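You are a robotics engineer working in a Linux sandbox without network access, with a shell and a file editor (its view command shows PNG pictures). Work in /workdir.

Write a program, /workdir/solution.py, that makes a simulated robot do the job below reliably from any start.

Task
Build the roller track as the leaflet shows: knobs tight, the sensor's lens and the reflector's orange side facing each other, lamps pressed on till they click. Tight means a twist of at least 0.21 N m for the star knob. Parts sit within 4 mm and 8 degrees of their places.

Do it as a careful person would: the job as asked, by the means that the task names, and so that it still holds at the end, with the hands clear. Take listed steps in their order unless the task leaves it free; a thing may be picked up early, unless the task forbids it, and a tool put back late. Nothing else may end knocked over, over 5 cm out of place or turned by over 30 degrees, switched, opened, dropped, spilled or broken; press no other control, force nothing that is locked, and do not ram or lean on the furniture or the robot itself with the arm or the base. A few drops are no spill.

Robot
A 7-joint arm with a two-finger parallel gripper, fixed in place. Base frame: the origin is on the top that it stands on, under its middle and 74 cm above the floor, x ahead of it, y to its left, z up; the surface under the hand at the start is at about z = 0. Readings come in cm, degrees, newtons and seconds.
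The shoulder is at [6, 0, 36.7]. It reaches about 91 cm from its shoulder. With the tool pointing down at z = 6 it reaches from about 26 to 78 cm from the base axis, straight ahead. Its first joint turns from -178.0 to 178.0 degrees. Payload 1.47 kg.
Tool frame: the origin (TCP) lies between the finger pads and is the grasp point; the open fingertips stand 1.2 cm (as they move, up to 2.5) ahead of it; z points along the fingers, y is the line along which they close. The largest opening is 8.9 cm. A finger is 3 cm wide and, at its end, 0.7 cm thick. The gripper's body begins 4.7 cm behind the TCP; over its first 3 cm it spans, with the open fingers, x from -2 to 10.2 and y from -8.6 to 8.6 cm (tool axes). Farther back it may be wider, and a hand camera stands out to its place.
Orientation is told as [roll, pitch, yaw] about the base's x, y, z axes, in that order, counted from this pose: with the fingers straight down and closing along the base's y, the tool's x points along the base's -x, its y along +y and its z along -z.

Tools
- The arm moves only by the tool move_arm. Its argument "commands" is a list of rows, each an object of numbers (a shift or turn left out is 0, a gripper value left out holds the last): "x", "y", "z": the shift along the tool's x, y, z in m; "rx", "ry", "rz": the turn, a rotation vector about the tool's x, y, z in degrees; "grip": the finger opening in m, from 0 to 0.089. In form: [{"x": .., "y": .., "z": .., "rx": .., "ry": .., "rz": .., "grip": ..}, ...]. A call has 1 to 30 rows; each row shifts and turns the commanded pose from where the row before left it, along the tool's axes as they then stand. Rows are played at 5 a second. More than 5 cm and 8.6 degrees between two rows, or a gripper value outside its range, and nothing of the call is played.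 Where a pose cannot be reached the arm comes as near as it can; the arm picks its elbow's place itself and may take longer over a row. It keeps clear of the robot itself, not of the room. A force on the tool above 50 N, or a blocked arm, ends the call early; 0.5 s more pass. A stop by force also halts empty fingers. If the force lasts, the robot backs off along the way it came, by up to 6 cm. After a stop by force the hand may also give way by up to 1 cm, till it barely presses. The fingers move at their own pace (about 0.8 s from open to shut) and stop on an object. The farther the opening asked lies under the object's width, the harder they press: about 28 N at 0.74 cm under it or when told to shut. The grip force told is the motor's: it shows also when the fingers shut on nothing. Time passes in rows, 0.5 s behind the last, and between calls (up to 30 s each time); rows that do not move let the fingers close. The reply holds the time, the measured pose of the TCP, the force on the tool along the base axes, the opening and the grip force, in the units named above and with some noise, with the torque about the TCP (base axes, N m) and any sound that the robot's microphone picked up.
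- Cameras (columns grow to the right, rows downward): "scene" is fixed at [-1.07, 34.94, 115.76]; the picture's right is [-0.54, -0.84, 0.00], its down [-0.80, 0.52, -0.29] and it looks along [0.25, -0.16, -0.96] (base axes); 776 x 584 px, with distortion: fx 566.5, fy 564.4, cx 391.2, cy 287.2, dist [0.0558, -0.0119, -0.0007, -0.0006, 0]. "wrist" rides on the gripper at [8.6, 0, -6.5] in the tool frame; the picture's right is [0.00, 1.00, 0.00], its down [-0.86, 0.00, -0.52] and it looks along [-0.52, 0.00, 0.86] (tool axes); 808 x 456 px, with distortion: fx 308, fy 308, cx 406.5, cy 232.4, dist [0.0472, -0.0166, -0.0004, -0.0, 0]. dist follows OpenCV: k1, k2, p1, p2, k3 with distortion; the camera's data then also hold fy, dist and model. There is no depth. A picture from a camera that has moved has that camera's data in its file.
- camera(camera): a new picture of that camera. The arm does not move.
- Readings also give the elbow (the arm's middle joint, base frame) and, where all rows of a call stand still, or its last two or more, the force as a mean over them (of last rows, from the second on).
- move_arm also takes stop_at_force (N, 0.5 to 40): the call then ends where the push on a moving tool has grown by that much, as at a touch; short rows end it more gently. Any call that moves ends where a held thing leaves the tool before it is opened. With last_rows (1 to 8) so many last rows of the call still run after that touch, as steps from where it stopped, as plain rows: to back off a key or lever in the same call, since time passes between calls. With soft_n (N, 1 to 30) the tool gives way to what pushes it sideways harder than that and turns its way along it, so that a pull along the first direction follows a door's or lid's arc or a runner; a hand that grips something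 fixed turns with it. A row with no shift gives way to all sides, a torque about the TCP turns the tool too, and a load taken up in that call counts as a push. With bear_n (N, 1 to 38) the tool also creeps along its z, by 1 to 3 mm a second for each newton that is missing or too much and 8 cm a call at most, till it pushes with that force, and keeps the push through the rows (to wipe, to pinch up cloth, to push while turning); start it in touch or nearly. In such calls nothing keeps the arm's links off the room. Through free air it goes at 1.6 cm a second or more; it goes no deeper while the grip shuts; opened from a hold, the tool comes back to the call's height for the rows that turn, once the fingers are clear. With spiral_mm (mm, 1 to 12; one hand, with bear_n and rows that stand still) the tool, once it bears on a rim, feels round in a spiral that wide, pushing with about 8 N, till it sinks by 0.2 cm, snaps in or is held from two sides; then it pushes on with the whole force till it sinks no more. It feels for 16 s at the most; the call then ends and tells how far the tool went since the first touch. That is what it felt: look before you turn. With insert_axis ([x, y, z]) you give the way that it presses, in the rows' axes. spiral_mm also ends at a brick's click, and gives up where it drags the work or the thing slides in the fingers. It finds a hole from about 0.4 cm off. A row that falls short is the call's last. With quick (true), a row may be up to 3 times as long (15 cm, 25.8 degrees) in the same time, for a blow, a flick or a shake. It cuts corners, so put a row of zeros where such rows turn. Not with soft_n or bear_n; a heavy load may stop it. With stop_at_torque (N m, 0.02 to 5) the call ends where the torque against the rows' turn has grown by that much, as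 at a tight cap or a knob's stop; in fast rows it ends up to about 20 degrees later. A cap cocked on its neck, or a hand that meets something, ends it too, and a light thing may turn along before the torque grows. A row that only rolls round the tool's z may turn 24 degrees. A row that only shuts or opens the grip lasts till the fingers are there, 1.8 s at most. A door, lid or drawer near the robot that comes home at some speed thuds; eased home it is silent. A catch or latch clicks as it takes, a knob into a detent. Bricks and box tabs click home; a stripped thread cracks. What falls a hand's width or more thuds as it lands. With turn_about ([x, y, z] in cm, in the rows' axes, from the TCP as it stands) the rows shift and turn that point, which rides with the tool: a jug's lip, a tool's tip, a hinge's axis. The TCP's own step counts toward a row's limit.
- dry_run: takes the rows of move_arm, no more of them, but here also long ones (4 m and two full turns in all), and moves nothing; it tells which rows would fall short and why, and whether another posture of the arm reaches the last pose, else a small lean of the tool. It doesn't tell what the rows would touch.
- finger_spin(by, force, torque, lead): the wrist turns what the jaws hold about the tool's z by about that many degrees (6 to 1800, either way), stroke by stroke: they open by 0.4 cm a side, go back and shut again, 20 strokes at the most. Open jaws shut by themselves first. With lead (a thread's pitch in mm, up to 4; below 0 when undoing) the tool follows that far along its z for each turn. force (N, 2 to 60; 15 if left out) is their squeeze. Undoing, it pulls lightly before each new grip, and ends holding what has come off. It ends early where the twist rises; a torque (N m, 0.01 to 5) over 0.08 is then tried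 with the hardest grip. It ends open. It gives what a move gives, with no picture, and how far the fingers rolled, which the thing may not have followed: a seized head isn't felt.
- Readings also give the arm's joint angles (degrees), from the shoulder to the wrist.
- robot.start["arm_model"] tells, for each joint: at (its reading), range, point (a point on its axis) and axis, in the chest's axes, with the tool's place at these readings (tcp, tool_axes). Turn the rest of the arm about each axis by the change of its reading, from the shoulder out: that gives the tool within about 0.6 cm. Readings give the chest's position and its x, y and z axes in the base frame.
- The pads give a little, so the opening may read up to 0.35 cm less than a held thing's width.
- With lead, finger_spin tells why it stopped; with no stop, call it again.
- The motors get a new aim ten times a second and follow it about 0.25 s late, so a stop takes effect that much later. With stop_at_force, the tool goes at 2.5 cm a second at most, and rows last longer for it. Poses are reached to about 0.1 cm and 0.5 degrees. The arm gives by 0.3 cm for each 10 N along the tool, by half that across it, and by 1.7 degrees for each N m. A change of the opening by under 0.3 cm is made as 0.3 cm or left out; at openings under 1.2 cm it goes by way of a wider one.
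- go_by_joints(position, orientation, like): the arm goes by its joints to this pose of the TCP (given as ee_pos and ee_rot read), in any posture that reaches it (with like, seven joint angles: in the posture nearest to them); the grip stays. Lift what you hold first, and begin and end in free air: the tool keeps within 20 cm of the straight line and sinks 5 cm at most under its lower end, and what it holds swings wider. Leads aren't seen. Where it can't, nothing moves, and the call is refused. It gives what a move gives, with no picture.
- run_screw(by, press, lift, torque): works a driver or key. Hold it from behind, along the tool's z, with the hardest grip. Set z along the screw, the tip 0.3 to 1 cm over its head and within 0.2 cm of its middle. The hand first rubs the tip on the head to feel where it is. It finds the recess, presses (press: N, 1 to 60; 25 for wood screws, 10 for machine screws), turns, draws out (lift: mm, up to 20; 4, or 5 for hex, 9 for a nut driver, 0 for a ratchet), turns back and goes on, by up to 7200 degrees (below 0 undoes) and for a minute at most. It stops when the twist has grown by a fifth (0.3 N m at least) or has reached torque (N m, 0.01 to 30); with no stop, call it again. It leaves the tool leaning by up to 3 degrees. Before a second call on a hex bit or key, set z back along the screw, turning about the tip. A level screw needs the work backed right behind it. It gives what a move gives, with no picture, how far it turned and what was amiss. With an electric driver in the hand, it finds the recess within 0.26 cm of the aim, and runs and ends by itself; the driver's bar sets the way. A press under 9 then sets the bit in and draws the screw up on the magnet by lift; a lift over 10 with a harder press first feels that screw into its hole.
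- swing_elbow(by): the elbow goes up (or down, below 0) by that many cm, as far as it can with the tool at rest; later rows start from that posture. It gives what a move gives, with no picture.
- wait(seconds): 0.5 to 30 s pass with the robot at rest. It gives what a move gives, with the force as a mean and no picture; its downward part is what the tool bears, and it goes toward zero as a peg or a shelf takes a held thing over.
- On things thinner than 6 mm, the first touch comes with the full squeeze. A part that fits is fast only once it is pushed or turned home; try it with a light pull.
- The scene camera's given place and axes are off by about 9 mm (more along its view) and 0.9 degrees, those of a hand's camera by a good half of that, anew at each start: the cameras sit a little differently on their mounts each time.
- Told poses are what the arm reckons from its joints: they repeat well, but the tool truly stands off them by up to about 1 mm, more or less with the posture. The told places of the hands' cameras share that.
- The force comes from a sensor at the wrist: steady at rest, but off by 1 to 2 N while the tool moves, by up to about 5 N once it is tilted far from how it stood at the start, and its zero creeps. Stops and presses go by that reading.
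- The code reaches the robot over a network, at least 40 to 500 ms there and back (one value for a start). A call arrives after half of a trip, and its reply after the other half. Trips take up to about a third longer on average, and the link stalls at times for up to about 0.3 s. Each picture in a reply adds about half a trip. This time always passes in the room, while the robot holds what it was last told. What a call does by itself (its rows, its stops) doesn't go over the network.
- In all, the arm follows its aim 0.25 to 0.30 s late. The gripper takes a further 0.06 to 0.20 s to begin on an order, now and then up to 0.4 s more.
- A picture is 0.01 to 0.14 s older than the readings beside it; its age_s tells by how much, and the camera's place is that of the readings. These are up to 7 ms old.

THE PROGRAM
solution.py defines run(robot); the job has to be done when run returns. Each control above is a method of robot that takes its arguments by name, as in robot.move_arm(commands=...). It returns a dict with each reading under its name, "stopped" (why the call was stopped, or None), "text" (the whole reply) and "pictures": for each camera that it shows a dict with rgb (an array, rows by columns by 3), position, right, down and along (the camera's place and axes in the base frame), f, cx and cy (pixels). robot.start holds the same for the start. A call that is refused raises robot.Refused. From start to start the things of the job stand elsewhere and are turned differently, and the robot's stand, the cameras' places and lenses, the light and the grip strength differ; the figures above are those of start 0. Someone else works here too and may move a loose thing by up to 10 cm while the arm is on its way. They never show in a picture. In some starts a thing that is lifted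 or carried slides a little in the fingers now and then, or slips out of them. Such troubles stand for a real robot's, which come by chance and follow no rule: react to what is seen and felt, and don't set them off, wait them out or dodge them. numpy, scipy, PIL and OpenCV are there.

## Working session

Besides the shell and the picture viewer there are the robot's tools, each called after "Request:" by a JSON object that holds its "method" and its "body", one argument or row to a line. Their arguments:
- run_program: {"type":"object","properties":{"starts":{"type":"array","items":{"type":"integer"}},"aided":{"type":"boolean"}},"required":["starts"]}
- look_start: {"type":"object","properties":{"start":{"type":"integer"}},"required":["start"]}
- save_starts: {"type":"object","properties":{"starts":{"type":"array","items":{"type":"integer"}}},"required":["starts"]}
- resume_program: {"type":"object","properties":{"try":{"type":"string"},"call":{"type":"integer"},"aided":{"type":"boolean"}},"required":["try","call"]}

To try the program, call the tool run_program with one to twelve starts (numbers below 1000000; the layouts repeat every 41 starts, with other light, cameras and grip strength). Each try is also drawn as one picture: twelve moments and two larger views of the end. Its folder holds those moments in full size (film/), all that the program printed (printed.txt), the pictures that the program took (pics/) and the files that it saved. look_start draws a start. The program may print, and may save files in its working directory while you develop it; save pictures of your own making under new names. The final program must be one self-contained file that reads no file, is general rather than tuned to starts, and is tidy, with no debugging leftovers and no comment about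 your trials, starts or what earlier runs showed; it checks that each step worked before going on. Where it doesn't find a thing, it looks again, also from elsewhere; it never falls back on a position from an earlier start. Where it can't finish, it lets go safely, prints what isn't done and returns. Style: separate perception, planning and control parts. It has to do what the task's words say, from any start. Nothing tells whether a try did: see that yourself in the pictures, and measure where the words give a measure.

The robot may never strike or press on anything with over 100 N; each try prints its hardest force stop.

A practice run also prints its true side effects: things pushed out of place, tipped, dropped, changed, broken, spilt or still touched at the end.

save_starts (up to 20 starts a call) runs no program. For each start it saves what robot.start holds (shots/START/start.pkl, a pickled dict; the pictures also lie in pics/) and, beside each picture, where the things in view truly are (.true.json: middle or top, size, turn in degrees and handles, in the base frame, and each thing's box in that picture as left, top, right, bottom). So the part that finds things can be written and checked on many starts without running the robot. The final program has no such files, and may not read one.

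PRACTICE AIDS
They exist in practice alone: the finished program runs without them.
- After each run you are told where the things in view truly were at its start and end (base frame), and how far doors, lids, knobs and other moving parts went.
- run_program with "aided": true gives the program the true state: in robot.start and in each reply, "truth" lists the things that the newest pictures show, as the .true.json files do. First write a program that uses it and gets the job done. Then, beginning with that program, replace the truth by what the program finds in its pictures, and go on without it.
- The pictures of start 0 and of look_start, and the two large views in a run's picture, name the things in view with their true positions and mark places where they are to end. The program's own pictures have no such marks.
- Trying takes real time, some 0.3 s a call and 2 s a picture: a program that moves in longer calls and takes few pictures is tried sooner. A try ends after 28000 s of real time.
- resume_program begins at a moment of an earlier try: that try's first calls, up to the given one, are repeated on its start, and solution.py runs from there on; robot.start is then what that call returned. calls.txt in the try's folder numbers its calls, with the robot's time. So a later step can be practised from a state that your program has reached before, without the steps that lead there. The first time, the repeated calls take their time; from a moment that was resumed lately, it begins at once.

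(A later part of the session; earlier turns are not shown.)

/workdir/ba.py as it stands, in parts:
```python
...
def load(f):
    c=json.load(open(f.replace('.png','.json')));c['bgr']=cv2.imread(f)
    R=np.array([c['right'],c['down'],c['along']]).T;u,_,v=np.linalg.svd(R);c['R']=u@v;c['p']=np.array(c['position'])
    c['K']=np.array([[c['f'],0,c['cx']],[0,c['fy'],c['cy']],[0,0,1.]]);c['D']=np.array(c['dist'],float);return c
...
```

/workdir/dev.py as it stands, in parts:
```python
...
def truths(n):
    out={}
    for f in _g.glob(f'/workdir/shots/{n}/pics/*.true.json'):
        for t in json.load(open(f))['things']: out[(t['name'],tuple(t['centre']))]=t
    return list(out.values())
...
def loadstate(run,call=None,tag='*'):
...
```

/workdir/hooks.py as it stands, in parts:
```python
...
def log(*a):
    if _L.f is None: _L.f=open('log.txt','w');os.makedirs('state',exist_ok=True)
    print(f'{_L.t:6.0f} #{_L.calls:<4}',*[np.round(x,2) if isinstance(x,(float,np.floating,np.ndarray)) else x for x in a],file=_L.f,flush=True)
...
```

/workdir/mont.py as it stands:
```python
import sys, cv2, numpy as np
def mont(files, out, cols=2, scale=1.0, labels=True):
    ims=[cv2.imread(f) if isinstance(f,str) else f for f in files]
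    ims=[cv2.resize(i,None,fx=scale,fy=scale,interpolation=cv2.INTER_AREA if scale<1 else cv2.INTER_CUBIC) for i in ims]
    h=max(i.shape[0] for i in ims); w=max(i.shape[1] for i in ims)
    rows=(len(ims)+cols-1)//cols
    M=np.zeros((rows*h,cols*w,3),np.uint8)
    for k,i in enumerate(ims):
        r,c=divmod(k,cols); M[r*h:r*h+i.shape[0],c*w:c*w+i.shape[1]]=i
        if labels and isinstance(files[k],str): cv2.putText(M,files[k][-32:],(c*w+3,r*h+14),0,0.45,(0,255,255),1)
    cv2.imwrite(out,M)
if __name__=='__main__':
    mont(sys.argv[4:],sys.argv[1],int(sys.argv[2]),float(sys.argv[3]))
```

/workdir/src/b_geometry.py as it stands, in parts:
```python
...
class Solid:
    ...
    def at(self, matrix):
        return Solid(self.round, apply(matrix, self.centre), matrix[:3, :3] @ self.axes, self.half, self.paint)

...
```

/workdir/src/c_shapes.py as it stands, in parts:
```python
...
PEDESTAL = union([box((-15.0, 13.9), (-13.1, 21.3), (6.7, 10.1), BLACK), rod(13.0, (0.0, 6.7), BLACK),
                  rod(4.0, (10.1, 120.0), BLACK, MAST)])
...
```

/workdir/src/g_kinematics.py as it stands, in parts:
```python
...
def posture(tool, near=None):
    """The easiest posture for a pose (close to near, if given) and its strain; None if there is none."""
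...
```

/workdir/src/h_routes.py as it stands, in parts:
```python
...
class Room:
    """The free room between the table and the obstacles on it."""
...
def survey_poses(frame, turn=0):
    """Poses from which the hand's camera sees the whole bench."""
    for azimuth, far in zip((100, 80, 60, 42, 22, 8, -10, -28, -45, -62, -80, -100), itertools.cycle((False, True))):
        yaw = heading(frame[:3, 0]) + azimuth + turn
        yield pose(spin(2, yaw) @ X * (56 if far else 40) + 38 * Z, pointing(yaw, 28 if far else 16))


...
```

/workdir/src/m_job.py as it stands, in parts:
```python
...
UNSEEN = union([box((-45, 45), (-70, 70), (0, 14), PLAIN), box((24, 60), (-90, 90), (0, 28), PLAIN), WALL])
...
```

Request:
{"method": "run_program", "body": {
  "starts": [1,4,6,28,12],
  "aided": true
}}

```text
start 1: the program ran to its end; ended at 1882 s after 678 calls; force stops 0; side effects: none; picture: runs/031_start1/film.png
truly, at the start (base frame, cm): steel roller middle [19.8, 44.5, 2.4], turned 3.0 degrees; steel roller middle [24.0, 44.7, 2.4], turned 3.0 degrees; steel roller middle [9.5, 43.8, 1.2], turned 158.0 degrees; steel roller middle [36.6, 45.3, 2.4], turned 3.0 degrees; steel roller middle [45.0, 45.7, 2.4], turned 3.0 degrees; steel roller middle [59.5, 48.2, 1.2], turned 12.0 degrees; brake roller middle [13.8, 29.4, 1.4], turned -97.0 degrees; brake roller middle [40.8, 45.5, 2.4], turned 3.0 degrees; end stop middle [52.6, 46.1, 4.3], turned 3.0 degrees; guide rail middle [29.7, -17.2, 1.2], turned 2.0 degrees; guide rail middle [35.5, -22.9, 1.2], turned 0.0 degrees; parcel sensor middle [17.3, -37.7, 1.0], turned -62.0 degrees; reflector middle [41.6, -42.6, 4.0], turned 20.0 degrees; star knob middle [47.2, -43.8, 1.5], turned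 -47.0 degrees; star knob middle [36.5, -45.8, 1.5], turned 118.0 degrees; star knob middle [47.0, -1.3, 1.5], turned 87.0 degrees
truly, at the end (base frame, cm): steel roller middle [32.5, 17.7, 5.3], turned -90.0 degrees; steel roller middle [32.5, 26.8, 5.3], turned -90.0 degrees; steel roller middle [32.6, 8.5, 5.3], turned 90.0 degrees; steel roller middle [32.6, 22.2, 5.3], turned -90.0 degrees; steel roller middle [32.6, 13.0, 5.3], turned -90.0 degrees; steel roller middle [32.6, 3.8, 5.3], turned 90.0 degrees; brake roller middle [32.5, -0.8, 5.3], turned -90.0 degrees; brake roller middle [32.5, -5.4, 5.3], turned -90.0 degrees; end stop middle [32.6, -9.5, 6.5], turned -90.0 degrees; guide rail middle [42.1, 10.7, 7.4], turned 90.0 degrees; guide rail middle [23.1, 10.8, 7.4], turned -90.0 degrees; parcel sensor middle [20.0, 5.0, 8.2], turned 90.0 degrees; reflector middle [45.1, 5.0, 8.2], turned -90.0 degrees; star knob middle [22.5, -2.8, 8.4], turned 168.0 degrees; star knob middle [22.5, 24.2, 8.4], turned 132.0 degrees; star knob middle [42.5, 24.2, 8.4], turned 15.0 degrees
Looking again: the reflector is not where it was.
The roller track is built.

start 4: the program ran to its end; ended at 1921 s after 673 calls; force stops 0; side effects: none; picture: runs/031_start4/film.png
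truly, at the start (base frame, cm): steel roller middle [36.2, 33.4, 1.2], turned 166.0 degrees; steel roller middle [43.1, 20.6, 2.4], turned -45.0 degrees; steel roller middle [49.1, 14.7, 2.4], turned -45.0 degrees; steel roller middle [52.1, 11.7, 2.4], turned -45.0 degrees; steel roller middle [58.1, 5.8, 2.4], turned -45.0 degrees; steel roller middle [73.9, -11.8, 1.2], turned -178.0 degrees; brake roller middle [27.8, 10.8, 1.2], turned 42.0 degrees; brake roller middle [55.1, 8.8, 2.4], turned -45.0 degrees; end stop middle [63.5, 0.5, 4.3], turned -45.0 degrees; guide rail middle [14.7, -38.6, 1.2], turned -44.0 degrees; guide rail middle [8.4, -39.8, 1.2], turned -45.0 degrees; parcel sensor middle [-17.3, -44.8, 4.0], turned 135.0 degrees; reflector middle [24.7, -57.8, 4.0], turned -25.0 degrees; star knob middle [-13.0, -28.8, 1.5], turned 160.0 degrees; star knob middle [22.4, -17.9, 1.5], turned 116.0 degrees; star knob middle [30.0, -41.1, 1.5], turned 3.0 degrees
truly, at the end (base frame, cm): steel roller middle [25.8, -20.3, 5.3], turned 45.0 degrees; steel roller middle [32.3, -13.9, 5.3], turned -135.0 degrees; steel roller middle [35.5, -10.6, 5.3], turned -135.0 degrees; steel roller middle [42.0, -4.1, 5.3], turned -135.0 degrees; steel roller middle [38.7, -7.3, 5.3], turned -135.0 degrees; steel roller middle [28.9, -17.1, 5.3], turned -135.0 degrees; brake roller middle [22.5, -23.6, 5.3], turned 45.0 degrees; brake roller middle [19.3, -26.9, 5.3], turned -135.0 degrees; end stop middle [16.3, -29.8, 6.5], turned -135.0 degrees; guide rail middle [37.3, -22.2, 7.4], turned 45.0 degrees; guide rail middle [23.9, -8.7, 7.4], turned -135.0 degrees; parcel sensor middle [17.7, -10.6, 8.2], turned 45.0 degrees; reflector middle [35.4, -28.3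, 8.2], turned -136.0 degrees; star knob middle [28.1, -32.0, 8.4], turned -65.0 degrees; star knob middle [33.0, 1.2, 8.4], turned -163.0 degrees; star knob middle [47.2, -13.0, 8.4], turned -21.0 degrees
Looking again: the fingers did not close on the star knob.
The roller track is built.

start 6: the program ran to its end; ended at 1858 s after 675 calls; force stops 0; side effects: none; picture: runs/031_start6/film.png
truly, at the start (base frame, cm): steel roller middle [9.9, 53.2, 1.2], turned 148.0 degrees; steel roller middle [31.1, 51.6, 2.4], turned 2.0 degrees; steel roller middle [39.5, 51.9, 2.4], turned 2.0 degrees; steel roller middle [19.9, 36.2, 1.2], turned -94.0 degrees; steel roller middle [52.1, 52.3, 2.4], turned 2.0 degrees; steel roller middle [56.3, 52.5, 2.4], turned 2.0 degrees; brake roller middle [35.3, 51.7, 2.4], turned 2.0 degrees; brake roller middle [47.0, 28.4, 1.2], turned 1.0 degrees; end stop middle [59.7, 52.6, 4.3], turned 2.0 degrees; guide rail middle [35.7, -12.2, 1.2], turned -2.0 degrees; guide rail middle [35.5, -17.9, 1.2], turned 0.0 degrees; parcel sensor middle [49.1, -39.3, 4.0], turned 179.0 degrees; reflector middle [51.9, -27.7, 4.0], turned -52.0 degrees; star knob middle [38.5, -4.7, 1.5], turned 94.0 degrees; star knob middle [37.4, -40.7, 1.5], turned 41.0 degrees; star knob middle [50.5, -2.8, 1.5], turned -127.0 degrees
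truly, at the end (base frame, cm): steel roller middle [32.5, 13.5, 5.3], turned 90.0 degrees; steel roller middle [32.6, 27.2, 5.3], turned -90.0 degrees; steel roller middle [32.6, 22.6, 5.3], turned -90.0 degrees; steel roller middle [32.5, 31.9, 5.3], turned 90.0 degrees; steel roller middle [32.6, 18.1, 5.3], turned -90.0 degrees; steel roller middle [32.5, 8.8, 5.3], turned -90.0 degrees; brake roller middle [32.5, -0.3, 5.3], turned -90.0 degrees; brake roller middle [32.6, 4.2, 5.3], turned -90.0 degrees; end stop middle [32.5, -4.5, 6.5], turned 90.0 degrees; guide rail middle [42.0, 15.7, 7.4], turned 90.0 degrees; guide rail middle [23.1, 15.7, 7.4], turned -90.0 degrees; parcel sensor middle [20.0, 10.0, 8.2], turned 90.0 degrees; reflector middle [45.0, 10.0, 8.2], turned -90.0 degrees; star knob middle [42.5, 29.2, 8.4], turned 134.0 degrees; star knob middle [22.5, 2.2, 8.4], turned -68.0 degrees; star knob middle [42.5, 2.2, 8.4], turned 168.0 degrees
Looking again: the steel roller slipped out of the fingers.
Looking again: the star knob slipped out of the fingers.
Looking again: the star knob slipped out of the fingers.
The roller track is built.

start 28: the program ran to its end; ended at 1581 s after 792 calls; force stops 0; side effects: none; picture: runs/031_start28/film.png
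truly, at the start (base frame, cm): steel roller middle [28.0, 46.7, 2.4], turned -2.0 degrees; steel roller middle [32.2, 46.5, 2.4], turned -2.0 degrees; steel roller middle [40.6, 46.2, 2.4], turned -2.0 degrees; steel roller middle [44.8, 46.0, 2.4], turned -2.0 degrees; steel roller middle [53.2, 45.6, 2.4], turned -2.0 degrees; steel roller middle [57.4, 45.5, 2.4], turned -2.0 degrees; brake roller middle [11.3, 45.1, 1.2], turned -1.0 degrees; brake roller middle [49.0, 45.8, 2.4], turned -2.0 degrees; end stop middle [60.8, 45.3, 4.3], turned -2.0 degrees; guide rail middle [36.0, -17.7, 1.2], turned 3.0 degrees; guide rail middle [35.5, -22.9, 1.2], turned 0.0 degrees; parcel sensor middle [17.2, -12.0, 1.0], turned 13.0 degrees; reflector middle [35.2, -37.5, 5.2], turned 147.0 degrees; star knob middle [47.6, -36.6, 2.7], turned -171.0 degrees; star knob middle [47.6, -0.3, 1.5], turned -27.0 degrees; star knob middle [33.9, -28.3, 2.7], turned 113.0 degrees
truly, at the end (base frame, cm): steel roller middle [32.6, 26.8, 5.3], turned -90.0 degrees; steel roller middle [32.6, 22.3, 5.3], turned -90.0 degrees; steel roller middle [32.7, 17.6, 5.3], turned -90.0 degrees; steel roller middle [32.6, 12.9, 5.3], turned -90.0 degrees; steel roller middle [32.6, 8.4, 5.3], turned -90.0 degrees; steel roller middle [32.6, 3.7, 5.3], turned -90.0 degrees; brake roller middle [32.7, -0.8, 5.3], turned -90.0 degrees; brake roller middle [32.6, -5.4, 5.3], turned -90.0 degrees; end stop middle [32.9, -9.5, 6.5], turned -90.0 degrees; guide rail middle [42.1, 10.7, 7.4], turned 90.0 degrees; guide rail middle [23.1, 10.7, 7.4], turned -90.0 degrees; parcel sensor middle [-0.3, -42.0, 1.0], turned -59.0 degrees; reflector middle [35.2, -37.5, 5.2], turned 147.0 degrees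; star knob middle [47.7, -37.0, 2.7], turned -81.0 degrees; star knob middle [13.9, -38.6, 1.5], turned 73.0 degrees; star knob middle [42.5, 24.2, 8.4], turned -5.0 degrees
Looking again: the fingers did not close on the star knob.
Not done: end stop, star knob 2, star knob 3, star knob 4, reflector, sensor, green lamp, red lamp.

start 12: the program ran to its end; ended at 2158 s after 663 calls; force stops 0; side effects: none; picture: runs/031_start12/film.png
truly, at the start (base frame, cm): steel roller middle [9.9, 48.4, 1.2], turned 17.0 degrees; steel roller middle [33.0, 21.4, 1.2], turned 129.0 degrees; steel roller middle [34.4, 53.0, 2.4], turned 4.0 degrees; steel roller middle [38.6, 53.3, 2.4], turned 4.0 degrees; steel roller middle [47.0, 53.9, 2.4], turned 4.0 degrees; steel roller middle [61.0, 50.9, 1.2], turned 4.0 degrees; brake roller middle [30.2, 52.7, 2.4], turned 4.0 degrees; brake roller middle [42.8, 53.6, 2.4], turned 4.0 degrees; end stop middle [54.6, 54.4, 4.3], turned 4.0 degrees; guide rail middle [29.1, -10.3, 1.2], turned -3.0 degrees; guide rail middle [34.3, -17.9, 1.2], turned 1.0 degrees; parcel sensor middle [30.6, -39.3, 4.0], turned 120.0 degrees; reflector middle [31.6, -28.6, 5.2], turned 135.0 degrees; star knob middle [37.3, 2.3, 1.5], turned 165.0 degrees; star knob middle [55.2, -24.7, 1.5], turned -150.0 degrees; star knob middle [38.1, -19.3, 2.3], turned 86.0 degrees
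truly, at the end (base frame, cm): steel roller middle [32.6, 22.7, 5.3], turned -90.0 degrees; steel roller middle [32.5, 8.9, 5.3], turned 90.0 degrees; steel roller middle [32.6, 31.8, 5.3], turned -90.0 degrees; steel roller middle [32.5, 27.3, 5.3], turned -90.0 degrees; steel roller middle [32.6, 18.0, 5.3], turned -90.0 degrees; steel roller middle [32.3, 13.4, 5.3], turned -90.0 degrees; brake roller middle [32.6, 4.2, 5.3], turned -90.0 degrees; brake roller middle [32.5, -0.3, 5.3], turned -90.0 degrees; end stop middle [32.4, -4.5, 6.5], turned 90.0 degrees; guide rail middle [42.1, 15.7, 7.4], turned 90.0 degrees; guide rail middle [23.1, 15.7, 7.4], turned -90.0 degrees; parcel sensor middle [20.0, 10.0, 8.2], turned 90.0 degrees; reflector middle [45.0, 10.0, 8.2], turned -90.0 degrees; star knob middle [22.5, 29.2, 8.4], turned -126.0 degrees; star knob middle [42.5, 29.2, 8.4], turned 154.0 degrees; star knob middle [42.5, 2.2, 8.4], turned 176.0 degrees
The roller track is built.
```

```bash
cd /workdir; cat > v/lg.sh <<'EOF'
# usage: lg.sh run_start [from-pattern] ; compact log
f=/workdir/runs/$1/log.txt
awk -v p="${2:-start}" '$0~p{f=1} f' $f | grep -v "held score\|  frame \|stop_at_force': 7" | sed 's/stopped in row/row/; s/the force on the tool changed by as much as was asked; the commanded[a-z ]*//' | cut -c1-${W:-200}
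EOF
bash v/lg.sh 031_start28 "ADVANCE end stop" | head -150
```

```text
   518 #256  ADVANCE end stop
   518 #256   MOVE end stop at [28.4 36.4  4.3] -> end stop lean 0,0 cost 0.0,0.2,0.5 op 2.2,2.2 ways 2
   524 #260    refit approach end stop score 0.96 moved [0.04 0.16] err [0.13 0.1  0.  ]
   530 #262    grasped w 0.4
   556 #276    lowered, above -0.09
   561 #279    refit leave end stop score 0.85 moved [0.05 0.17] err [-0.3  -0.05  0.  ]
   561 #279  ADVANCE far guide rail
   561 #279   MOVE guide rail at [  3.5 -26.8   1.2] -> far guide rail lean 0,0 cost 1.1,1.4,1.1 op 2.1,2.1 ways 2
   564 #282    refit approach guide rail score 0.93 moved [0.01 0.14] err [ 0.13 -0.06 -0.01]
   570 #284    grasped w 0.29
   586 #294    lowered, above 0.08
   592 #297    refit leave guide rail score 0.94 moved [0.07 0.27] err [ 0.05 -0.   -0.01]
   592 #297  ADVANCE near guide rail
   592 #297   MOVE guide rail at [  3.  -32.    1.2] -> near guide rail lean 0,0 cost 0.3,1.2,2.4 op 2.1,2.1 ways 2
   601 #304    refit approach guide rail score 0.86 moved [0.05 0.15] err [ 0.07 -0.02 -0.01]
   607 #306    grasped w 0.29
   628 #316    lowered, above 0.08
   633 #319    refit leave guide rail score 0.9 moved [0.   0.16] err [-0.01  0.01 -0.02]
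   633 #319  ADVANCE star knob 1
   633 #319   MOVE star knob at [15.2 -9.3  1.5] -> [-17.  35.   1.] lean 14,10 cost 2.2,0.9,0.6 op 2.8,3.4 ways 2
   641 #324    refit approach star knob score 0.57 moved [0.07 1.22] err [ 0.22  0.1  -0.02]
   646 #326    grasped w 1.68
   666 #338    lowered, above -0.2
   672 #341    refit leave star knob score 0.69 moved [0.22 0.22] err [-0.03  0.   -0.02]
   672 #341  ADVANCE star knob 1
   672 #341   MOVE star knob at [-17.8  32.9   1.5] -> [-18.  36.  -0.] lean 50,40 cost 0.7,6.5,3.4 op 4.8,4.8 ways 2
   678 #345    refit approach star knob score 0.77 moved [0.04 0.22] err [ 0.    0.02 -0.02]
   685 #347    grasped w 2.91
   703 #359    lowered, above 0.09
   709 #362    refit leave star knob score 0.76 moved [0.02 0.02] err [ 0.1   0.1  -0.07]
   709 #362  ADVANCE star knob 1
   709 #362   MOVE star knob at [-18.   36.    1.9] -> star knob 1 lean 0,0 cost 0.3,0.0,0.0 op 4.8,4.8 ways 2
   712 #365    refit approach star knob score 0.68 moved [0.1  0.09] err [ 0.02  0.17 -0.07]
   718 #367    grasped w 2.91
   734 #377    lowered, above 0.68
   798 #378        finger_spin {'by': 1080, 'force': 20, 'torque': 0.3, 'lead': 1.25} [ 9.87 15.16 11.77] w 4.45 F [-0.1, 0.7, 0.7] None [] [] 
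   858 #379        finger_spin {'by': 1080, 'force': 20, 'torque': 0.3, 'lead': 1.25} [ 9.91 15.2  11.42] w 4.45 F [0.1, 0.7, 0.4] None [] [] 
   891 #380        finger_spin {'by': 1080, 'force': 20, 'torque': 0.3, 'lead': 1.25} [ 9.95 15.2  11.36] w 4.45 F [0.1, 0.4, 0.6] the twist at the wrist rose to the torque asked for [] [] 
   896 #383    refit leave star knob score 0.46 moved [0.1  0.07] err [0.09 0.12 0.03]
   896 #383  ADVANCE star knob 2
   896 #383   MOVE star knob at [  1.4 -37.3   2.7] -> [  3. -27.   0.] lean 36,60 cost 3.0,5.4,8.0 op 3.8,4.8 ways 2
   901 #387    refit approach star knob score 0.7 moved [0.13 0.51] 
   901 #387    refit strays reflector score 0.27 moved [0.07 1.02] err [ 0.08 -0.03  0.04]
   907 #389    grasped w 3.01
   929 #403    lowered, above -0.19
   934 #406    refit leave star knob score 0.68 moved [0.08 0.14] err [-0.07 -0.04 -0.07]
   934 #406  ADVANCE star knob 2
   934 #406   MOVE star knob at [  2.9 -27.    1.9] -> star knob 2 lean 0,0 cost 0.3,0.0,0.0 op 4.8,4.8 ways 2
   941 #411    refit approach star knob score 0.66 moved [0.16 0.07] 
   948 #414  SETBACK the fingers did not close on the star knob [('star knob', array([  3.1, -27. ,   1.9]))]
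   952 #415   look_again ['star knob'] [  3.07 -27.03   1.93]
   955 #417     REFUSED go_by_joints it found no way there; nothing moved [-49. -11.  29. 161.  63.  16. -50.] [ -65.  -21.   55.  167.  125.    6. -100.] [ 32. -16.  17.]
   972 #430    DISPLACED ['end stop']
   972 #430    search 5 views cpu 6.54 [('star knob', [4.5, -34.0, 1.8], 1.0, 0.8)] MISSING ['end stop']
   972 #430    search 5 views cpu 8.75 [] MISSING ['end stop']
   972 #430  ADVANCE end stop
   972 #430   planned False cpu 0.0
   972 #430  SURVEY
  1020 #459    search 12 views cpu 3.41 [('green lamp', [22.1, -40.2, 2.0], 1.0, 0.84), ('sensor', [-32.9, -51.1, 1.0], 0.0, 0.7), ('red lamp', [9.2, -54.1, 1.8], 1.0, 0.78), ('reflector', [2.7, -46.5
  1020 #459    search 12 views cpu 3.51 [] MISSING ['end stop']
  1020 #459  ADVANCE end stop
  1020 #459   planned False cpu 0.0
  1020 #459  SURVEY
  1037 #462     REFUSED go_by_joints it found no way there; nothing moved [-140.  -46.    0.   80.   11.   51.   58.] [-171.  -72.  -17.   94.   -3.   34.   24.] [  8.  20. 103.]
  1058 #467     REFUSED go_by_joints it found no way there; nothing moved [-169.  -54.  -56.  131.  -54.   77.   50.] [-143.  -74.  -42.  113.  -33.   60.   41.] [-25.  29.  68.]
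  1077 #468     REFUSED go_by_joints it found no way there; nothing moved [-140.  -76.  -41.  113.  -37.   62.   43.] [-116.  -95.  -28.   96.  -12.   44.   32.] [-11.  36.  88.]
  1091 #470     REFUSED go_by_joints it found no way there; nothing moved [-78. -77.  -2.  70. -26.  38.  -6.] [-83. -43.   9.  61. -16.  41. -17.] [ 13.  -3. 116.]
  1127 #502    search 12 views cpu 4.26 [('green lamp', [22.1, -40.2, 2.0], 1.0, 0.84), ('sensor', [-32.8, -51.1, 0.9], 0.0, 0.68, 'front?'), ('red lamp', [9.2, -54.2, 1.8], 1.0, 0.74), ('reflector', 
  1127 #502   look_again ['sensor'] [-32.85 -51.13   0.91]
  1148 #514    search 17 views cpu 1.06 [('sensor', [-32.9, -51.1, 1.0], -0.0, 0.8)] MISSING ['end stop']
  1148 #514    search 12 views cpu 3.14 [] MISSING ['end stop']
  1148 #514  ADVANCE end stop
  1148 #514   planned False cpu 0.0
  1148 #514  SURVEY
  1183 #545    search 12 views cpu 2.88 [('green lamp', [22.1, -40.2, 2.0], 1.0, 0.82), ('sensor', [-32.9, -51.1, 1.0], 0.0, 0.68), ('red lamp', [9.2, -54.1, 1.8], 1.0, 0.78), ('reflector', [2.7, -46.
  1183 #545    search 12 views cpu 2.85 [] MISSING ['end stop']
  1183 #545  ADVANCE end stop
  1183 #545   planned False cpu 0.0
  1183 #545  SURVEY
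  1214 #555     REFUSED go_by_joints it found no way there; nothing moved [-169.  -49.  -54.   94.   56.   71.   -5.] [-106. -110.  -10.   96.   -9.   55.   40.] [ 4. 37. 85.]
  1257 #590    search 12 views cpu 2.94 [('green lamp', [22.1, -40.2, 2.0], 1.0, 0.85), ('sensor', [-32.8, -51.1, 0.9], 0.0, 0.71, 'front?'), ('red lamp', [9.2, -54.2, 1.8], 1.0, 0.81), ('reflector', 
  1257 #590   look_again ['sensor'] [-32.81 -51.13   0.92]
  1277 #602    search 17 views cpu 1.09 [('sensor', [-32.9, -51.1, 1.0], -0.0, 0.83)] MISSING ['end stop']
  1277 #602    search 12 views cpu 2.95 [] MISSING ['end stop']
  1277 #602  ADVANCE end stop
  1277 #602   planned False cpu 0.0
  1277 #602  SURVEY
  1311 #633    search 12 views cpu 3.81 [('green lamp', [22.1, -40.2, 2.0], 1.0, 0.85), ('sensor', [-32.9, -51.2, 1.0], 0.0, 0.69), ('red lamp', [9.2, -54.2, 1.8], 1.0, 0.77), ('reflector', [2.7, -46.
  1311 #633    search 12 views cpu 3.67 [] MISSING ['end stop']
  1311 #633  ADVANCE end stop
  1311 #633   planned False cpu 0.0
  1311 #633  SURVEY
  1329 #636     REFUSED go_by_joints it found no way there; nothing moved [-140.  -46.   -0.   80.   11.   50.   58.] [-171.  -72.  -18.   94.   -3.   34.   24.] [  8.  20. 103.]
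  1351 #641     REFUSED go_by_joints it found no way there; nothing moved [-170.  -54.  -56.  131.  -54.   76.   50.] [-143.  -74.  -42.  114.  -33.   60.   41.] [-25.  29.  68.]
  1418 #676    search 12 views cpu 4.14 [('green lamp', [22.1, -40.3, 2.0], 1.0, 0.86), ('sensor', [-32.8, -51.1, 0.9], 0.0, 0.68, 'front?'), ('red lamp', [9.2, -54.2, 1.8], 1.0, 0.72), ('reflector', 
  1418 #676   look_again ['sensor'] [-32.84 -51.14   0.92]
  1440 #688    search 17 views cpu 1.1 [('sensor', [-32.9, -51.1, 1.0], -0.0, 0.81)] MISSING ['end stop']
  1440 #688    search 12 views cpu 3.16 [] MISSING ['end stop']
  1440 #688  ADVANCE end stop
  1440 #688   planned False cpu 0.0
  1440 #688  SURVEY
  1477 #719    search 12 views cpu 2.54 [('green lamp', [22.1, -40.2, 2.0], 1.0, 0.82), ('sensor', [-32.9, -51.2, 1.0], -0.0, 0.67), ('red lamp', [9.2, -54.2, 1.8], 1.0, 0.76), ('reflector', [2.7, -46
  1477 #719    search 12 views cpu 2.74 [] MISSING ['end stop']
  1477 #719  ADVANCE end stop
  1477 #719   planned False cpu 0.0
  1477 #719  SURVEY
  1507 #729     REFUSED go_by_joints it found no way there; nothing moved [-171.  -43.  -55.   94.   61.   72.  -13.] [-101. -107.  -13.   95.  -14.   52.   31.] [-4. 36. 87.]
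  1549 #763    search 12 views cpu 2.67 [('green lamp', [22.1, -40.2, 2.0], 1.0, 0.83), ('sensor', [-32.8, -51.1, 0.9], 0.0, 0.72, 'front?'), ('red lamp', [9.2, -54.2, 1.8], 1.0, 0.84), ('reflector', 
  1549 #763   look_again ['sensor'] [-32.82 -51.13   0.92]
  1569 #775    search 17 views cpu 1.13 [('sensor', [-32.9, -51.1, 1.0], -0.0, 0.8)] MISSING ['end stop']
  1569 #775    search 12 views cpu 3.0 [] MISSING ['end stop']
  1581 #780  END frame [32.59  9.02  0.  ] 0.03
```

```bash
cd /workdir; cat > v/dbg4.py <<'EOF'
from dev import *
print([t for t in truths(28) if 'stop' in t['name']][0]);print([t for t in truths(28) if 'steel' in t['name']][0])
for f in sorted(__import__('glob').glob('runs/031_start28/state/*_look.pkl')):
    d=pickle.load(open(f,'rb'))
    if 430<=d['call']<=505: print(d['call'],d['joints'].round(),d['view']['tool'][:3,3].round())
d,sc=loadstate('031_start28',459,'advance')
ob=UNSEEN.at(sc.frame)+PEDESTAL;room=Room(ob)
for turn in (9,-6,4,-10):
    Q=[posture(t)[0] for t in survey_poses(sc.frame,turn)];print(turn,[None if q is None else q.round()[:3].tolist() for q in Q])
EOF
./py v/dbg4.py
```

```text
{'name': 'end stop', 'centre': [60.8, 45.3, 4.3], 'size': [0.4, 17.6, 7.0], 'yaw': -2.0, 'tilt': 0, 'foot_top_z': [0.8, 7.8], 'box': [169, 247, 252, 325]}
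{'name': 'steel roller', 'centre': [28.0, 46.7, 2.4], 'size': [2.5, 17.6, 2.5], 'yaw': -2.0, 'tilt': 0, 'foot_top_z': [1.1, 3.6], 'box': [303, 375, 381, 449]}
430 [-83.  24. -11. 172. -80. -54. -20.] [ 28. -18.  15.]
437 [124. -27. -18. 137. -14.  53.  20.] [-3. 40. 38.]
439 [ 71.  -5.  10. 124.  -4.  33.  10.] [15. 54. 38.]
441 [ 61. -34.   2. 144.  -2.  54.   9.] [24. 32. 38.]
443 [ 43. -11.  -2. 131.  -4.  33.   7.] [45. 33. 38.]
445 [ 34. -41. -12. 148. -12.  57.  13.] [39. 11. 38.]
447 [  1. -14.   1. 133.   0.  33.   0.] [56.  2. 38.]
449 [-11. -41.  -7. 148.  -5.  56.   1.] [ 39. -11.  38.]
451 [-33. -12.  -5. 131.   2.  32.  -6.] [ 46. -31.  38.]
453 [-72. -35.  11. 144.  11.  56. -17.] [ 25. -31.  38.]
455 [-72.  -6.  -3. 125.   5.  33. -10.] [ 21. -52.  38.]
457 [-94. -27.  -2. 139.   2.  52. -11.] [  3. -40.  38.]
459 [-112.    1.   -0.  117.    6.   34.  -10.] [-15. -54.  38.]
467 [-169.  -54.  -56.  131.  -54.   77.   50.] [-10.  39.  38.]
481 [101.  -3. -10. 122.  -7.  33.  12.] [ 6. 56. 38.]
483 [ 70. -32.   3. 143.  -1.  54.   9.] [18. 36. 38.]
485 [ 48. -10.   3. 130.  -4.  33.   8.] [39. 40. 38.]
487 [ 40. -39.  -7. 147.  -8.  57.  11.] [36. 18. 38.]
489 [ 12. -13.   2. 133.  -0.  33.   2.] [55. 12. 38.]
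491 [ -8. -41.   0. 148.   1.  57.  -2.] [40. -4. 38.]
493 [-22. -12.  -5. 132.   1.  33.  -4.] [ 51. -23.  38.]
496 [-74. -40.  21. 145.  21.  58. -24.] [ 30. -26.  38.]
498 [-64.  -8.   0. 127.   5.  33. -10.] [ 30. -47.  38.]
500 [-84. -29.  -1. 140.   2.  53. -10.] [ 10. -39.  38.]
502 [-55.  -0. -47. 119.   5.  34. -10.] [ -6. -56.  38.]
505 [-58.   3. -42. 169.  -8. -22.   6.] [  0. -38.  16.]
9 [[-153.0, -68.0, -57.0], [73.0, -2.0, 23.0], [80.0, -31.0, -1.0], [60.0, -9.0, -3.0], [46.0, -39.0, -7.0], [20.0, -13.0, -1.0], [-1.0, -41.0, -0.0], [-21.0, -13.0, -0.0], [-74.0, -42.0, 25.0], [-61.0, -9.0, 2.0], [-82.0, -30.0, 1.0], [-71.0, -2.0, -26.0]]
-6 [[129.0, -27.0, -22.0], [72.0, -5.0, 9.0], [62.0, -34.0, 0.0], [43.0, -11.0, -3.0], [33.0, -41.0, -11.0], [1.0, -14.0, 1.0], [-10.0, -40.0, -8.0], [-35.0, -12.0, -3.0], [-74.0, -36.0, 12.0], [-69.0, -6.0, -5.0], [-97.0, -27.0, 1.0], [-118.0, 1.0, 6.0]]
4 [[-169.0, -54.0, -56.0], [105.0, -3.0, -14.0], [71.0, -32.0, 2.0], [48.0, -10.0, 3.0], [41.0, -39.0, -8.0], [12.0, -14.0, 2.0], [-8.0, -41.0, 1.0], [-23.0, -13.0, -4.0], [-75.0, -40.0, 22.0], [-64.0, -8.0, -0.0], [-87.0, -29.0, 1.0], [-54.0, -1.0, -49.0]]
-10 [[110.0, -27.0, -9.0], [70.0, -6.0, 6.0], [59.0, -35.0, -0.0], [34.0, -12.0, 2.0], [26.0, -41.0, -9.0], [-1.0, -14.0, -1.0], [-13.0, -40.0, -9.0], [-44.0, -11.0, 2.0], [-71.0, -34.0, 6.0], [-71.0, -5.0, -7.0], [-101.0, -26.0, 1.0], [-113.0, 2.0, -3.0]]
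```

```bash
cd /workdir; cat src/e_finding.py
```

```text
# ======================================================================================
# Perception: finding the frame, the holders and the parts
# ======================================================================================

CELL = 0.5
SURE, LIKELY, DOUBTFUL = 0.6, 0.46, 0.3
SLOPES = (0, -9, 9, -20, 20)


class Plot:
    """A level grid on which the evidence of several views is gathered."""

    def __init__(self, centre, half_x, half_y):
        self.centre = centre
        self.cells = np.stack(np.meshgrid(np.arange(-half_x, half_x, CELL), np.arange(-half_y, half_y, CELL), [0.0],
                                          indexing='ij'), -1)[:, :, 0]

    def points(self, height):
        return apply(self.centre, self.cells + height * Z)

    def evidence(self, views, paint, height):
        """For each cell, the share of the views that show the paint there at this height."""
        points, seen, shown = self.points(height), 0.3, 0.0
        for view in views:
            weight, like = view.testimony(points, paint)
            seen, shown = seen + weight, shown + weight * like
        return shown / seen

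    def best_matches(self, evidence, template, size, count, apart_by):
        """Flat poses where a template, a function of |x| and |y|, agrees best with the evidence."""
        steps = np.arange(-size, size + CELL / 2, CELL)
        offsets = np.stack(np.meshgrid(steps, steps, indexing='ij'), -1)
        yaws = np.arange(0, 180, 3.0)
        scores = []
        for yaw in yaws:
            kernel = template(*np.abs(np.moveaxis(offsets @ spin(2, yaw)[:2, :2], -1, 0))).astype(np.float32)
            scores.append(cv2.filter2D(evidence.astype(np.float32), -1, kernel / kernel[kernel > 0].sum(),
                                       borderType=cv2.BORDER_CONSTANT))
        best, turn, matches = np.max(scores, 0), np.argmax(scores, 0), []
        for _ in range(count):
            cell = np.unravel_index(best.argmax(), best.shape)
            place = flat_pose(*self.cells[cell][:2], yaws[turn[cell]])
            matches.append((best[cell], self.centre @ place))
            best[(np.abs(apply(inverse(place), self.cells)[..., :2]) < apart_by).all(-1)] = -np.inf
        return matches


def spot_frame(views):
    """Roughly where the frame's two blue bars are, its x pointing away from the robot, and how sure that is."""
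    plot = Plot(pose((30, 0, 0)), 55, 75)
    points, seen, blue = plot.points(5.5), 0.3, 0.0
    for view in views:
        pixels = view.project(points)
        seen, blue = seen + view.shows(pixels), blue + view.shows(pixels) * view.likeness(BLUE, pixels)
    score, frame = plot.best_matches(np.sqrt(blue / seen), lambda x, y: np.where(
        (np.abs(x - 9.6) < 1.8) & (y < 20.5), 1, -0.4 * ((np.abs(x - 9.6) < 5) & (y < 24))), 28, 1, 1)[0]
    return (frame if frame[:3, 0] @ frame[:3, 3] > 0 else frame @ turned(2, 180)), score


def bar_template(half_x, half_y, rim=1.0):
    return lambda x, y: np.where((x < half_x) & (y < half_y), 1, -0.6 * ((x < half_x + rim) & (y < half_y + rim)))


def nearest_views(views, point, count):
    """The views that show a point best."""
    def merit(view):
        hidden = view.depth is not None and not view.reaches(point)[0]
        return length(point - view.eye) * (2.0 if hidden else 1)
    return sorted((view for view in views if view.shows(view.project(point), 10)), key=merit)[:count]


FLAT = stiffness_of((3, 3, 0.02), (0.05, 0.05, 15))


def find_leaflet(frame, views):
    """The leaflet stands beyond the lamp's side: it is where the warm paper ends at its borders."""
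    border = [(y, z) for y in (-1, 1) for z in np.linspace(-0.9, 0.9, 12)]
    border = np.array(border + [(y, z) for z, y in border])
    sheet = pose(LEAFLET.centre[0], LEAFLET.axes[0])
    places = np.array([frame @ flat_pose(x, y, yaw)
                       for x in range(13, 31) for y in range(-12, 13) for yaw in range(-24, 25, 3)])
    views, score = nearest_views(views[::-1], apply(frame, (29, 0, 13)), 6), 0.0
    for sign in (1, -1):
        probes = apply(sheet, np.c_[np.zeros(len(border)), border * (LEAFLET.half[0, 1:] - 0.9 * sign)])
        points = places[:, None, :3, 3] + probes @ np.swapaxes(places[:, :3, :3], 1, 2)
        for view in views:
            pixels = view.project(points)
            score = score + sign * ((view.likeness(PAPER, pixels) - 0.5) * view.shows(pixels)).sum(1)
    return fit(LEAFLET[:1], places[np.argmax(score)], views, FRAME.at(frame), FLAT, (8, 5, 3), gap=8.0)[0]


def find_holder(shape, half_x, half_y, wood, plot, views, others, telltale=None):
    """The pose of the rack or the board, from the evidence of wood; what stands on its plate tells the way round."""
    place = plot.best_matches(wood, bar_template(half_x, half_y, 2.5), half_x + 8, 1, 1)[0][1]
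    views = nearest_views(views, place[:3, 3], 4)
    place = max((fit(shape, place @ turned(2, turn), views, others, FLAT, (12, 8, 5, 3, 2), gap=6.0) for turn in (0, 180)),
                key=lambda found: found[1])[0]
    ways = [fit(shape, place @ flat_pose(shift, 0, turn), views, others, FLAT, (6, 4, 3, 2), gap=6.0)
            for turn in (0, 180) for shift in (0, -2.1, 2.1, -4.2, 4.2)]

    def merit(way, score):
        score += fit(shape[1:], way, views, others, FLAT / 0.1 ** 2, (3, 2), gap=3.0)[1]
        return score + (agreement(telltale, np.array(rack_places(telltale, way)), views)[1].max() / 2 if telltale else 0)

    return max(ways, key=lambda way: merit(*way))[0]


def agreement(kind, places, views, thinning=1):
    """For each pose of a part: how much its paints speak for it, and the share of them that is seen."""
    gain, total = np.zeros(len(places)), np.full(len(places), 1e-6)
    turns = np.swapaxes(places[:, :3, :3], 1, 2)
    for paint in np.unique(kind.paints):
        cue = {WHITE: BRIGHT, METAL: SHINY}.get(paint, paint)
        if cue in kind.cues or (cue < METAL and not kind.bar):
            chosen = np.nonzero(kind.paints == paint)[0][::thinning]
            points, normals = places[:, None, :3, 3] + kind.points[chosen] @ turns, kind.normals[chosen] @ turns
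            for view in views:
                frontal = dot(normals, unit(view.eye - points))
                near_side = np.nonzero(frontal > 0)
                if len(near_side[0]):
                    weight, like = view.testimony(points[near_side], cue)
                    if cue == BRIGHT:
                        shaded = 0.6 * view.likeness(WHITE, view.project(points[near_side]))
                        like = np.where(normals[near_side][:, 2] > 0.7, 0.3 + 1.2 * like, shaded)
                    weight = weight * frontal[near_side]
                    gain += np.bincount(near_side[0], weight * (like - 0.45), len(places))
                    total += np.bincount(near_side[0], weight, len(places))
    return gain, gain / total + 0.45


def clues(kind, plot, views, known):
    """Spots where the paints suggest a part of this kind, as flat poses, the likeliest first."""
    heights = kind.bar[2] if kind.bar else (1.4, 2.8) if kind.round else (1.0, 2.4, 6.4, 7.6)
    ranked = []
    for cue in kind.cues:
        found, kept = [], []
        for height in heights:
            free = known.distance(plot.points(height), 1.0)
            evidence = plot.evidence(views, cue, height) * (free > 0.4)
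            if kind.bar:
                matches = plot.best_matches(evidence - (free < -0.05), bar_template(*kind.bar[:2], 0.6), kind.bar[1] + 1.5,
                                            kind.count + 8, (2.5, 1.3 * kind.bar[1]))
            else:
                spots = ndimage.gaussian_filter(evidence, 1.8) - 0.8 * ndimage.gaussian_filter(evidence, 5)
                peaks = np.argwhere((spots == ndimage.maximum_filter(spots, 5)) & (spots > 0.05))
                matches = [(2 * spots[i, j], plot.centre @ pose(plot.cells[i, j])) for i, j in peaks]
            found += [(strength, shifted(place, height * Z)) for strength, place in matches if strength > 0.12]
        for _, place in sorted(found, key=lambda clue: -clue[0])[:60]:
            if all(apart(place, other)[0] > 1.8 for other in kept):
                kept.append(place)
        ranked += enumerate(kept)
    return [place for _, place in sorted(ranked, key=lambda clue: clue[0])]


def guesses(kind, clue, known, slopes):
    """Poses in which a part may rest at a clue; each group holds the shifts of one rest and turn."""
    spot = clue[:3, 3]
    below = spot[2] + 0.5 - known.cast(spot + 0.5 * Z, -Z[None])[0][0]
    steps = np.arange(-1.2, 1.3, 0.6)
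    shifts = [(x, y, 0) for x in steps for y in ([0] if kind.bar else steps)]
    for rest, slope in itertools.product(kind.rests, slopes):
        middle = apply(rest, kind.middle)
        leaning = pose(middle, spin(0, slope)) @ shifted(rest, -middle)
        leaning = shifted(leaning, -kind.foot(leaning) * Z)
        if kind.bar:
            turns, hub = (0,) if kind.round else (0, 180), np.zeros(3)
            floors = {0.0, max(0.0, spot[2] - apply(leaning, kind.middle)[2])}
        else:
            turns = (0,) if kind.round and abs(leaning[2, 2]) > 0.99 else range(0, 360, 20)
            floors, hub = {0.0, round(max(below, 0.0), 1)}, apply(leaning, kind.middle if kind.round else 6.4 * Z) * (1, 1, 0)
        for floor, turn in itertools.product(floors, turns):
            base = pose(spot * (1, 1, 0) + floor * Z, clue[:3, :3] @ spin(2, turn))
            yield [base @ shifted(leaning, shift - hub) for shift in shifts]


def upright_about_axis(kind, place):
    """The like pose of a round part whose x points up as far as it can."""
    if not kind.round or abs(place[2, 2]) > 0.95:
        return place
    return place @ turned(2, heading(place[2, :2]))


def loose(kind, place):
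    return stiffness_of(1.5, (20, 20, 0.1 if kind.round else 20), place[:3, :3])


def judged(kind, place, views, known, stiffness, reaches=(6, 4, 3, 2, 2)):
    """A part's pose fitted to the views, and how well they bear it out (0 to 1)."""
    place, edges = fit(kind.shape, place, views, known, stiffness, reaches, 4.0 if kind.bar else 2.5, kind.middle)
    paints = agreement(kind, place[None], views)[1][0]
    sunk = max(-kind.foot(place), (kind.depths - known.distance(apply(place, kind.core), 2.0)).max())
    return place, edges * ramp(paints, 0.15, 0.6) * ramp(sunk, 1.1, 0.5)


def settled(kind, place, score, views, known):
    """The level pose in place of a fitted one, if the views bear that out as well."""
    ups = [rest[2, :3] for rest in kind.rests]
    if kind.round and abs(place[2, 2]) < 0.7:
        ups = [unit(place[2, :3] * (1, 1, 0))]
    up = place[:3, :3] @ min(ups, key=lambda own: angle_between(own, place[2, :3]))
    middle = apply(place, kind.middle)
    level = pose(middle, aligning(up, Z) @ place[:3, :3]) @ pose(-kind.middle)
    floors = np.array([0.0, RAIL_PLATE, RACK_FLOOR, RACK_AXLE - 1.25, BOARD_TOP])
    lift = min(floors - kind.foot(level), key=lambda rise: abs(rise) - 0.1 * (rise == -kind.foot(level)))
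    if angle_between(up, Z) < 12 and abs(lift) < 0.35:
        level, level_score = judged(kind, shifted(level, lift * Z), views, known, FLAT, (3, 2, 2))
        if level_score > score - 0.05:
            return upright_about_axis(kind, level), level_score
    return upright_about_axis(kind, place), score


def slid_to_its_ends(kind, place, views, known):
    """A long part's pose, shifted lengthwise to where its ends are seen best."""
    axis, shifts = place[:3, kind.size.argmax()], np.arange(-3.6, 3.7, 0.2)
    merit = -0.02 * np.abs(shifts)
    for view in views:
        contour = Contour(kind.shape.at(place), view, known, 2.0)
        weight = contour.border * np.abs(unit(contour.slope) @ axis) ** 2
        for i, shift in enumerate(shifts):
            contour.pixels = view.project(contour.points + shift * axis)
            offsets, quality = contour.search(2)
            merit[i] += (weight * quality * ramp(np.abs(offsets), 2.0, 0.7)).sum()
    return shifted(place, shifts[merit.argmax()] * axis)


def recognise(kind, clue, views, known, slopes=(0,)):
    """The best pose of a part at a clue, and its score."""
    views = nearest_views(views, clue[:3, 3], 5)
    if not views:
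        return clue, 0.0
    groups = np.array(list(guesses(kind, clue, known, slopes)))
    gains, shares = (a.reshape(groups.shape[:2]) for a in agreement(kind, groups.reshape(-1, 4, 4), views, 3))
    tried, fits = [], []
    for i in np.argsort(-gains.max(1)):
        best = gains[i].argmax()
        place = groups[i, best]
        fresh = all(apart(place, other)[1] > (5 if kind.bar else 35) or abs(place[2, 3] - other[2, 3]) > 1 for other in tried)
        if shares[i, best] > 0.25 and len(tried) < (9 if kind is RAIL else 4) and fresh:
            tried.append(place)
            fits.append(judged(kind, place, views, known, loose(kind, place)))
    place, score = max(fits, key=lambda found: found[1], default=(clue, 0.0))
    if kind.bar and score > 0.1:
        slid = slid_to_its_ends(kind, place, views, known)
        place, score = max((place, score), judged(kind, slid, views, known, loose(kind, slid), (3, 2, 2)),
                           key=lambda found: found[1])
    return settled(kind, place, score, views, known) if score > 0.2 else (place, score)


def confirm(kind, hint, views, known):
    """The pose of a part that is expected at a hint, and its score."""
    views = nearest_views(views, apply(hint, kind.middle), 5)
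    if not views or agreement(kind, hint[None], views)[1][0] < 0.25:
        return hint, 0.0
    place, score = judged(kind, hint, views, known, loose(kind, hint), (5, 3, 2, 2))
    return settled(kind, place, score, views, known) if score > 0.2 else (place, score)


def is_free(kind, place, known):
    """Whether a pose is not taken by the known things; the underside may well touch them."""
    return np.mean(known.distance(apply(place, kind.points[kind.normals @ place[2, :3] > -0.5]), 0.5) < 0.1) < 0.3


def find_parts(kind, wanted, plot, views, known, hints, slopes, credible):
    """Up to so many credible poses of parts of a kind that the views show beside the known things, with their scores."""
    sure, unsure = [], []

    def best():
        found, taken = list(sure), known
        for place, score in sorted(unsure, key=lambda candidate: -candidate[1]):
            if len(found) < wanted and is_free(kind, place, taken):
                found.append((place, score))
                taken = taken + kind.shape.at(place)
        return found

    def attempts():
        for hint in hints:
            if is_free(kind, hint, known):
                yield confirm(kind, hint, views, known)
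        for rank, clue in enumerate(clues(kind, plot, views, known)[:2 * wanted + 40]):
            if rank > 2 * wanted + 10 and sum(score > LIKELY for _, score in best()) == wanted:
                break
            if known.distance(clue[None, :3, 3])[0] > 0:
                yield recognise(kind, clue, views, known, slopes)

    for place, score in attempts():
        if credible(kind, place, score) and is_free(kind, place, known):
            (sure if score > SURE else unsure).append((place, score))
            known = known + kind.shape.at(place) if score > SURE else known
        if len(sure) == wanted:
            break
    return best()


def rack_places(kind, rack):
    """Where the rack can hold parts of a kind."""
    if kind is END_STOP:
        return [rack @ pose((RACK_STOP, 0, RACK_FLOOR + 3.5))]
    return [rack @ pose((x, 0, RACK_AXLE), LYING) for x in RACK_SLOTS if kind in (STEEL_ROLLER, BRAKE_ROLLER)]
```

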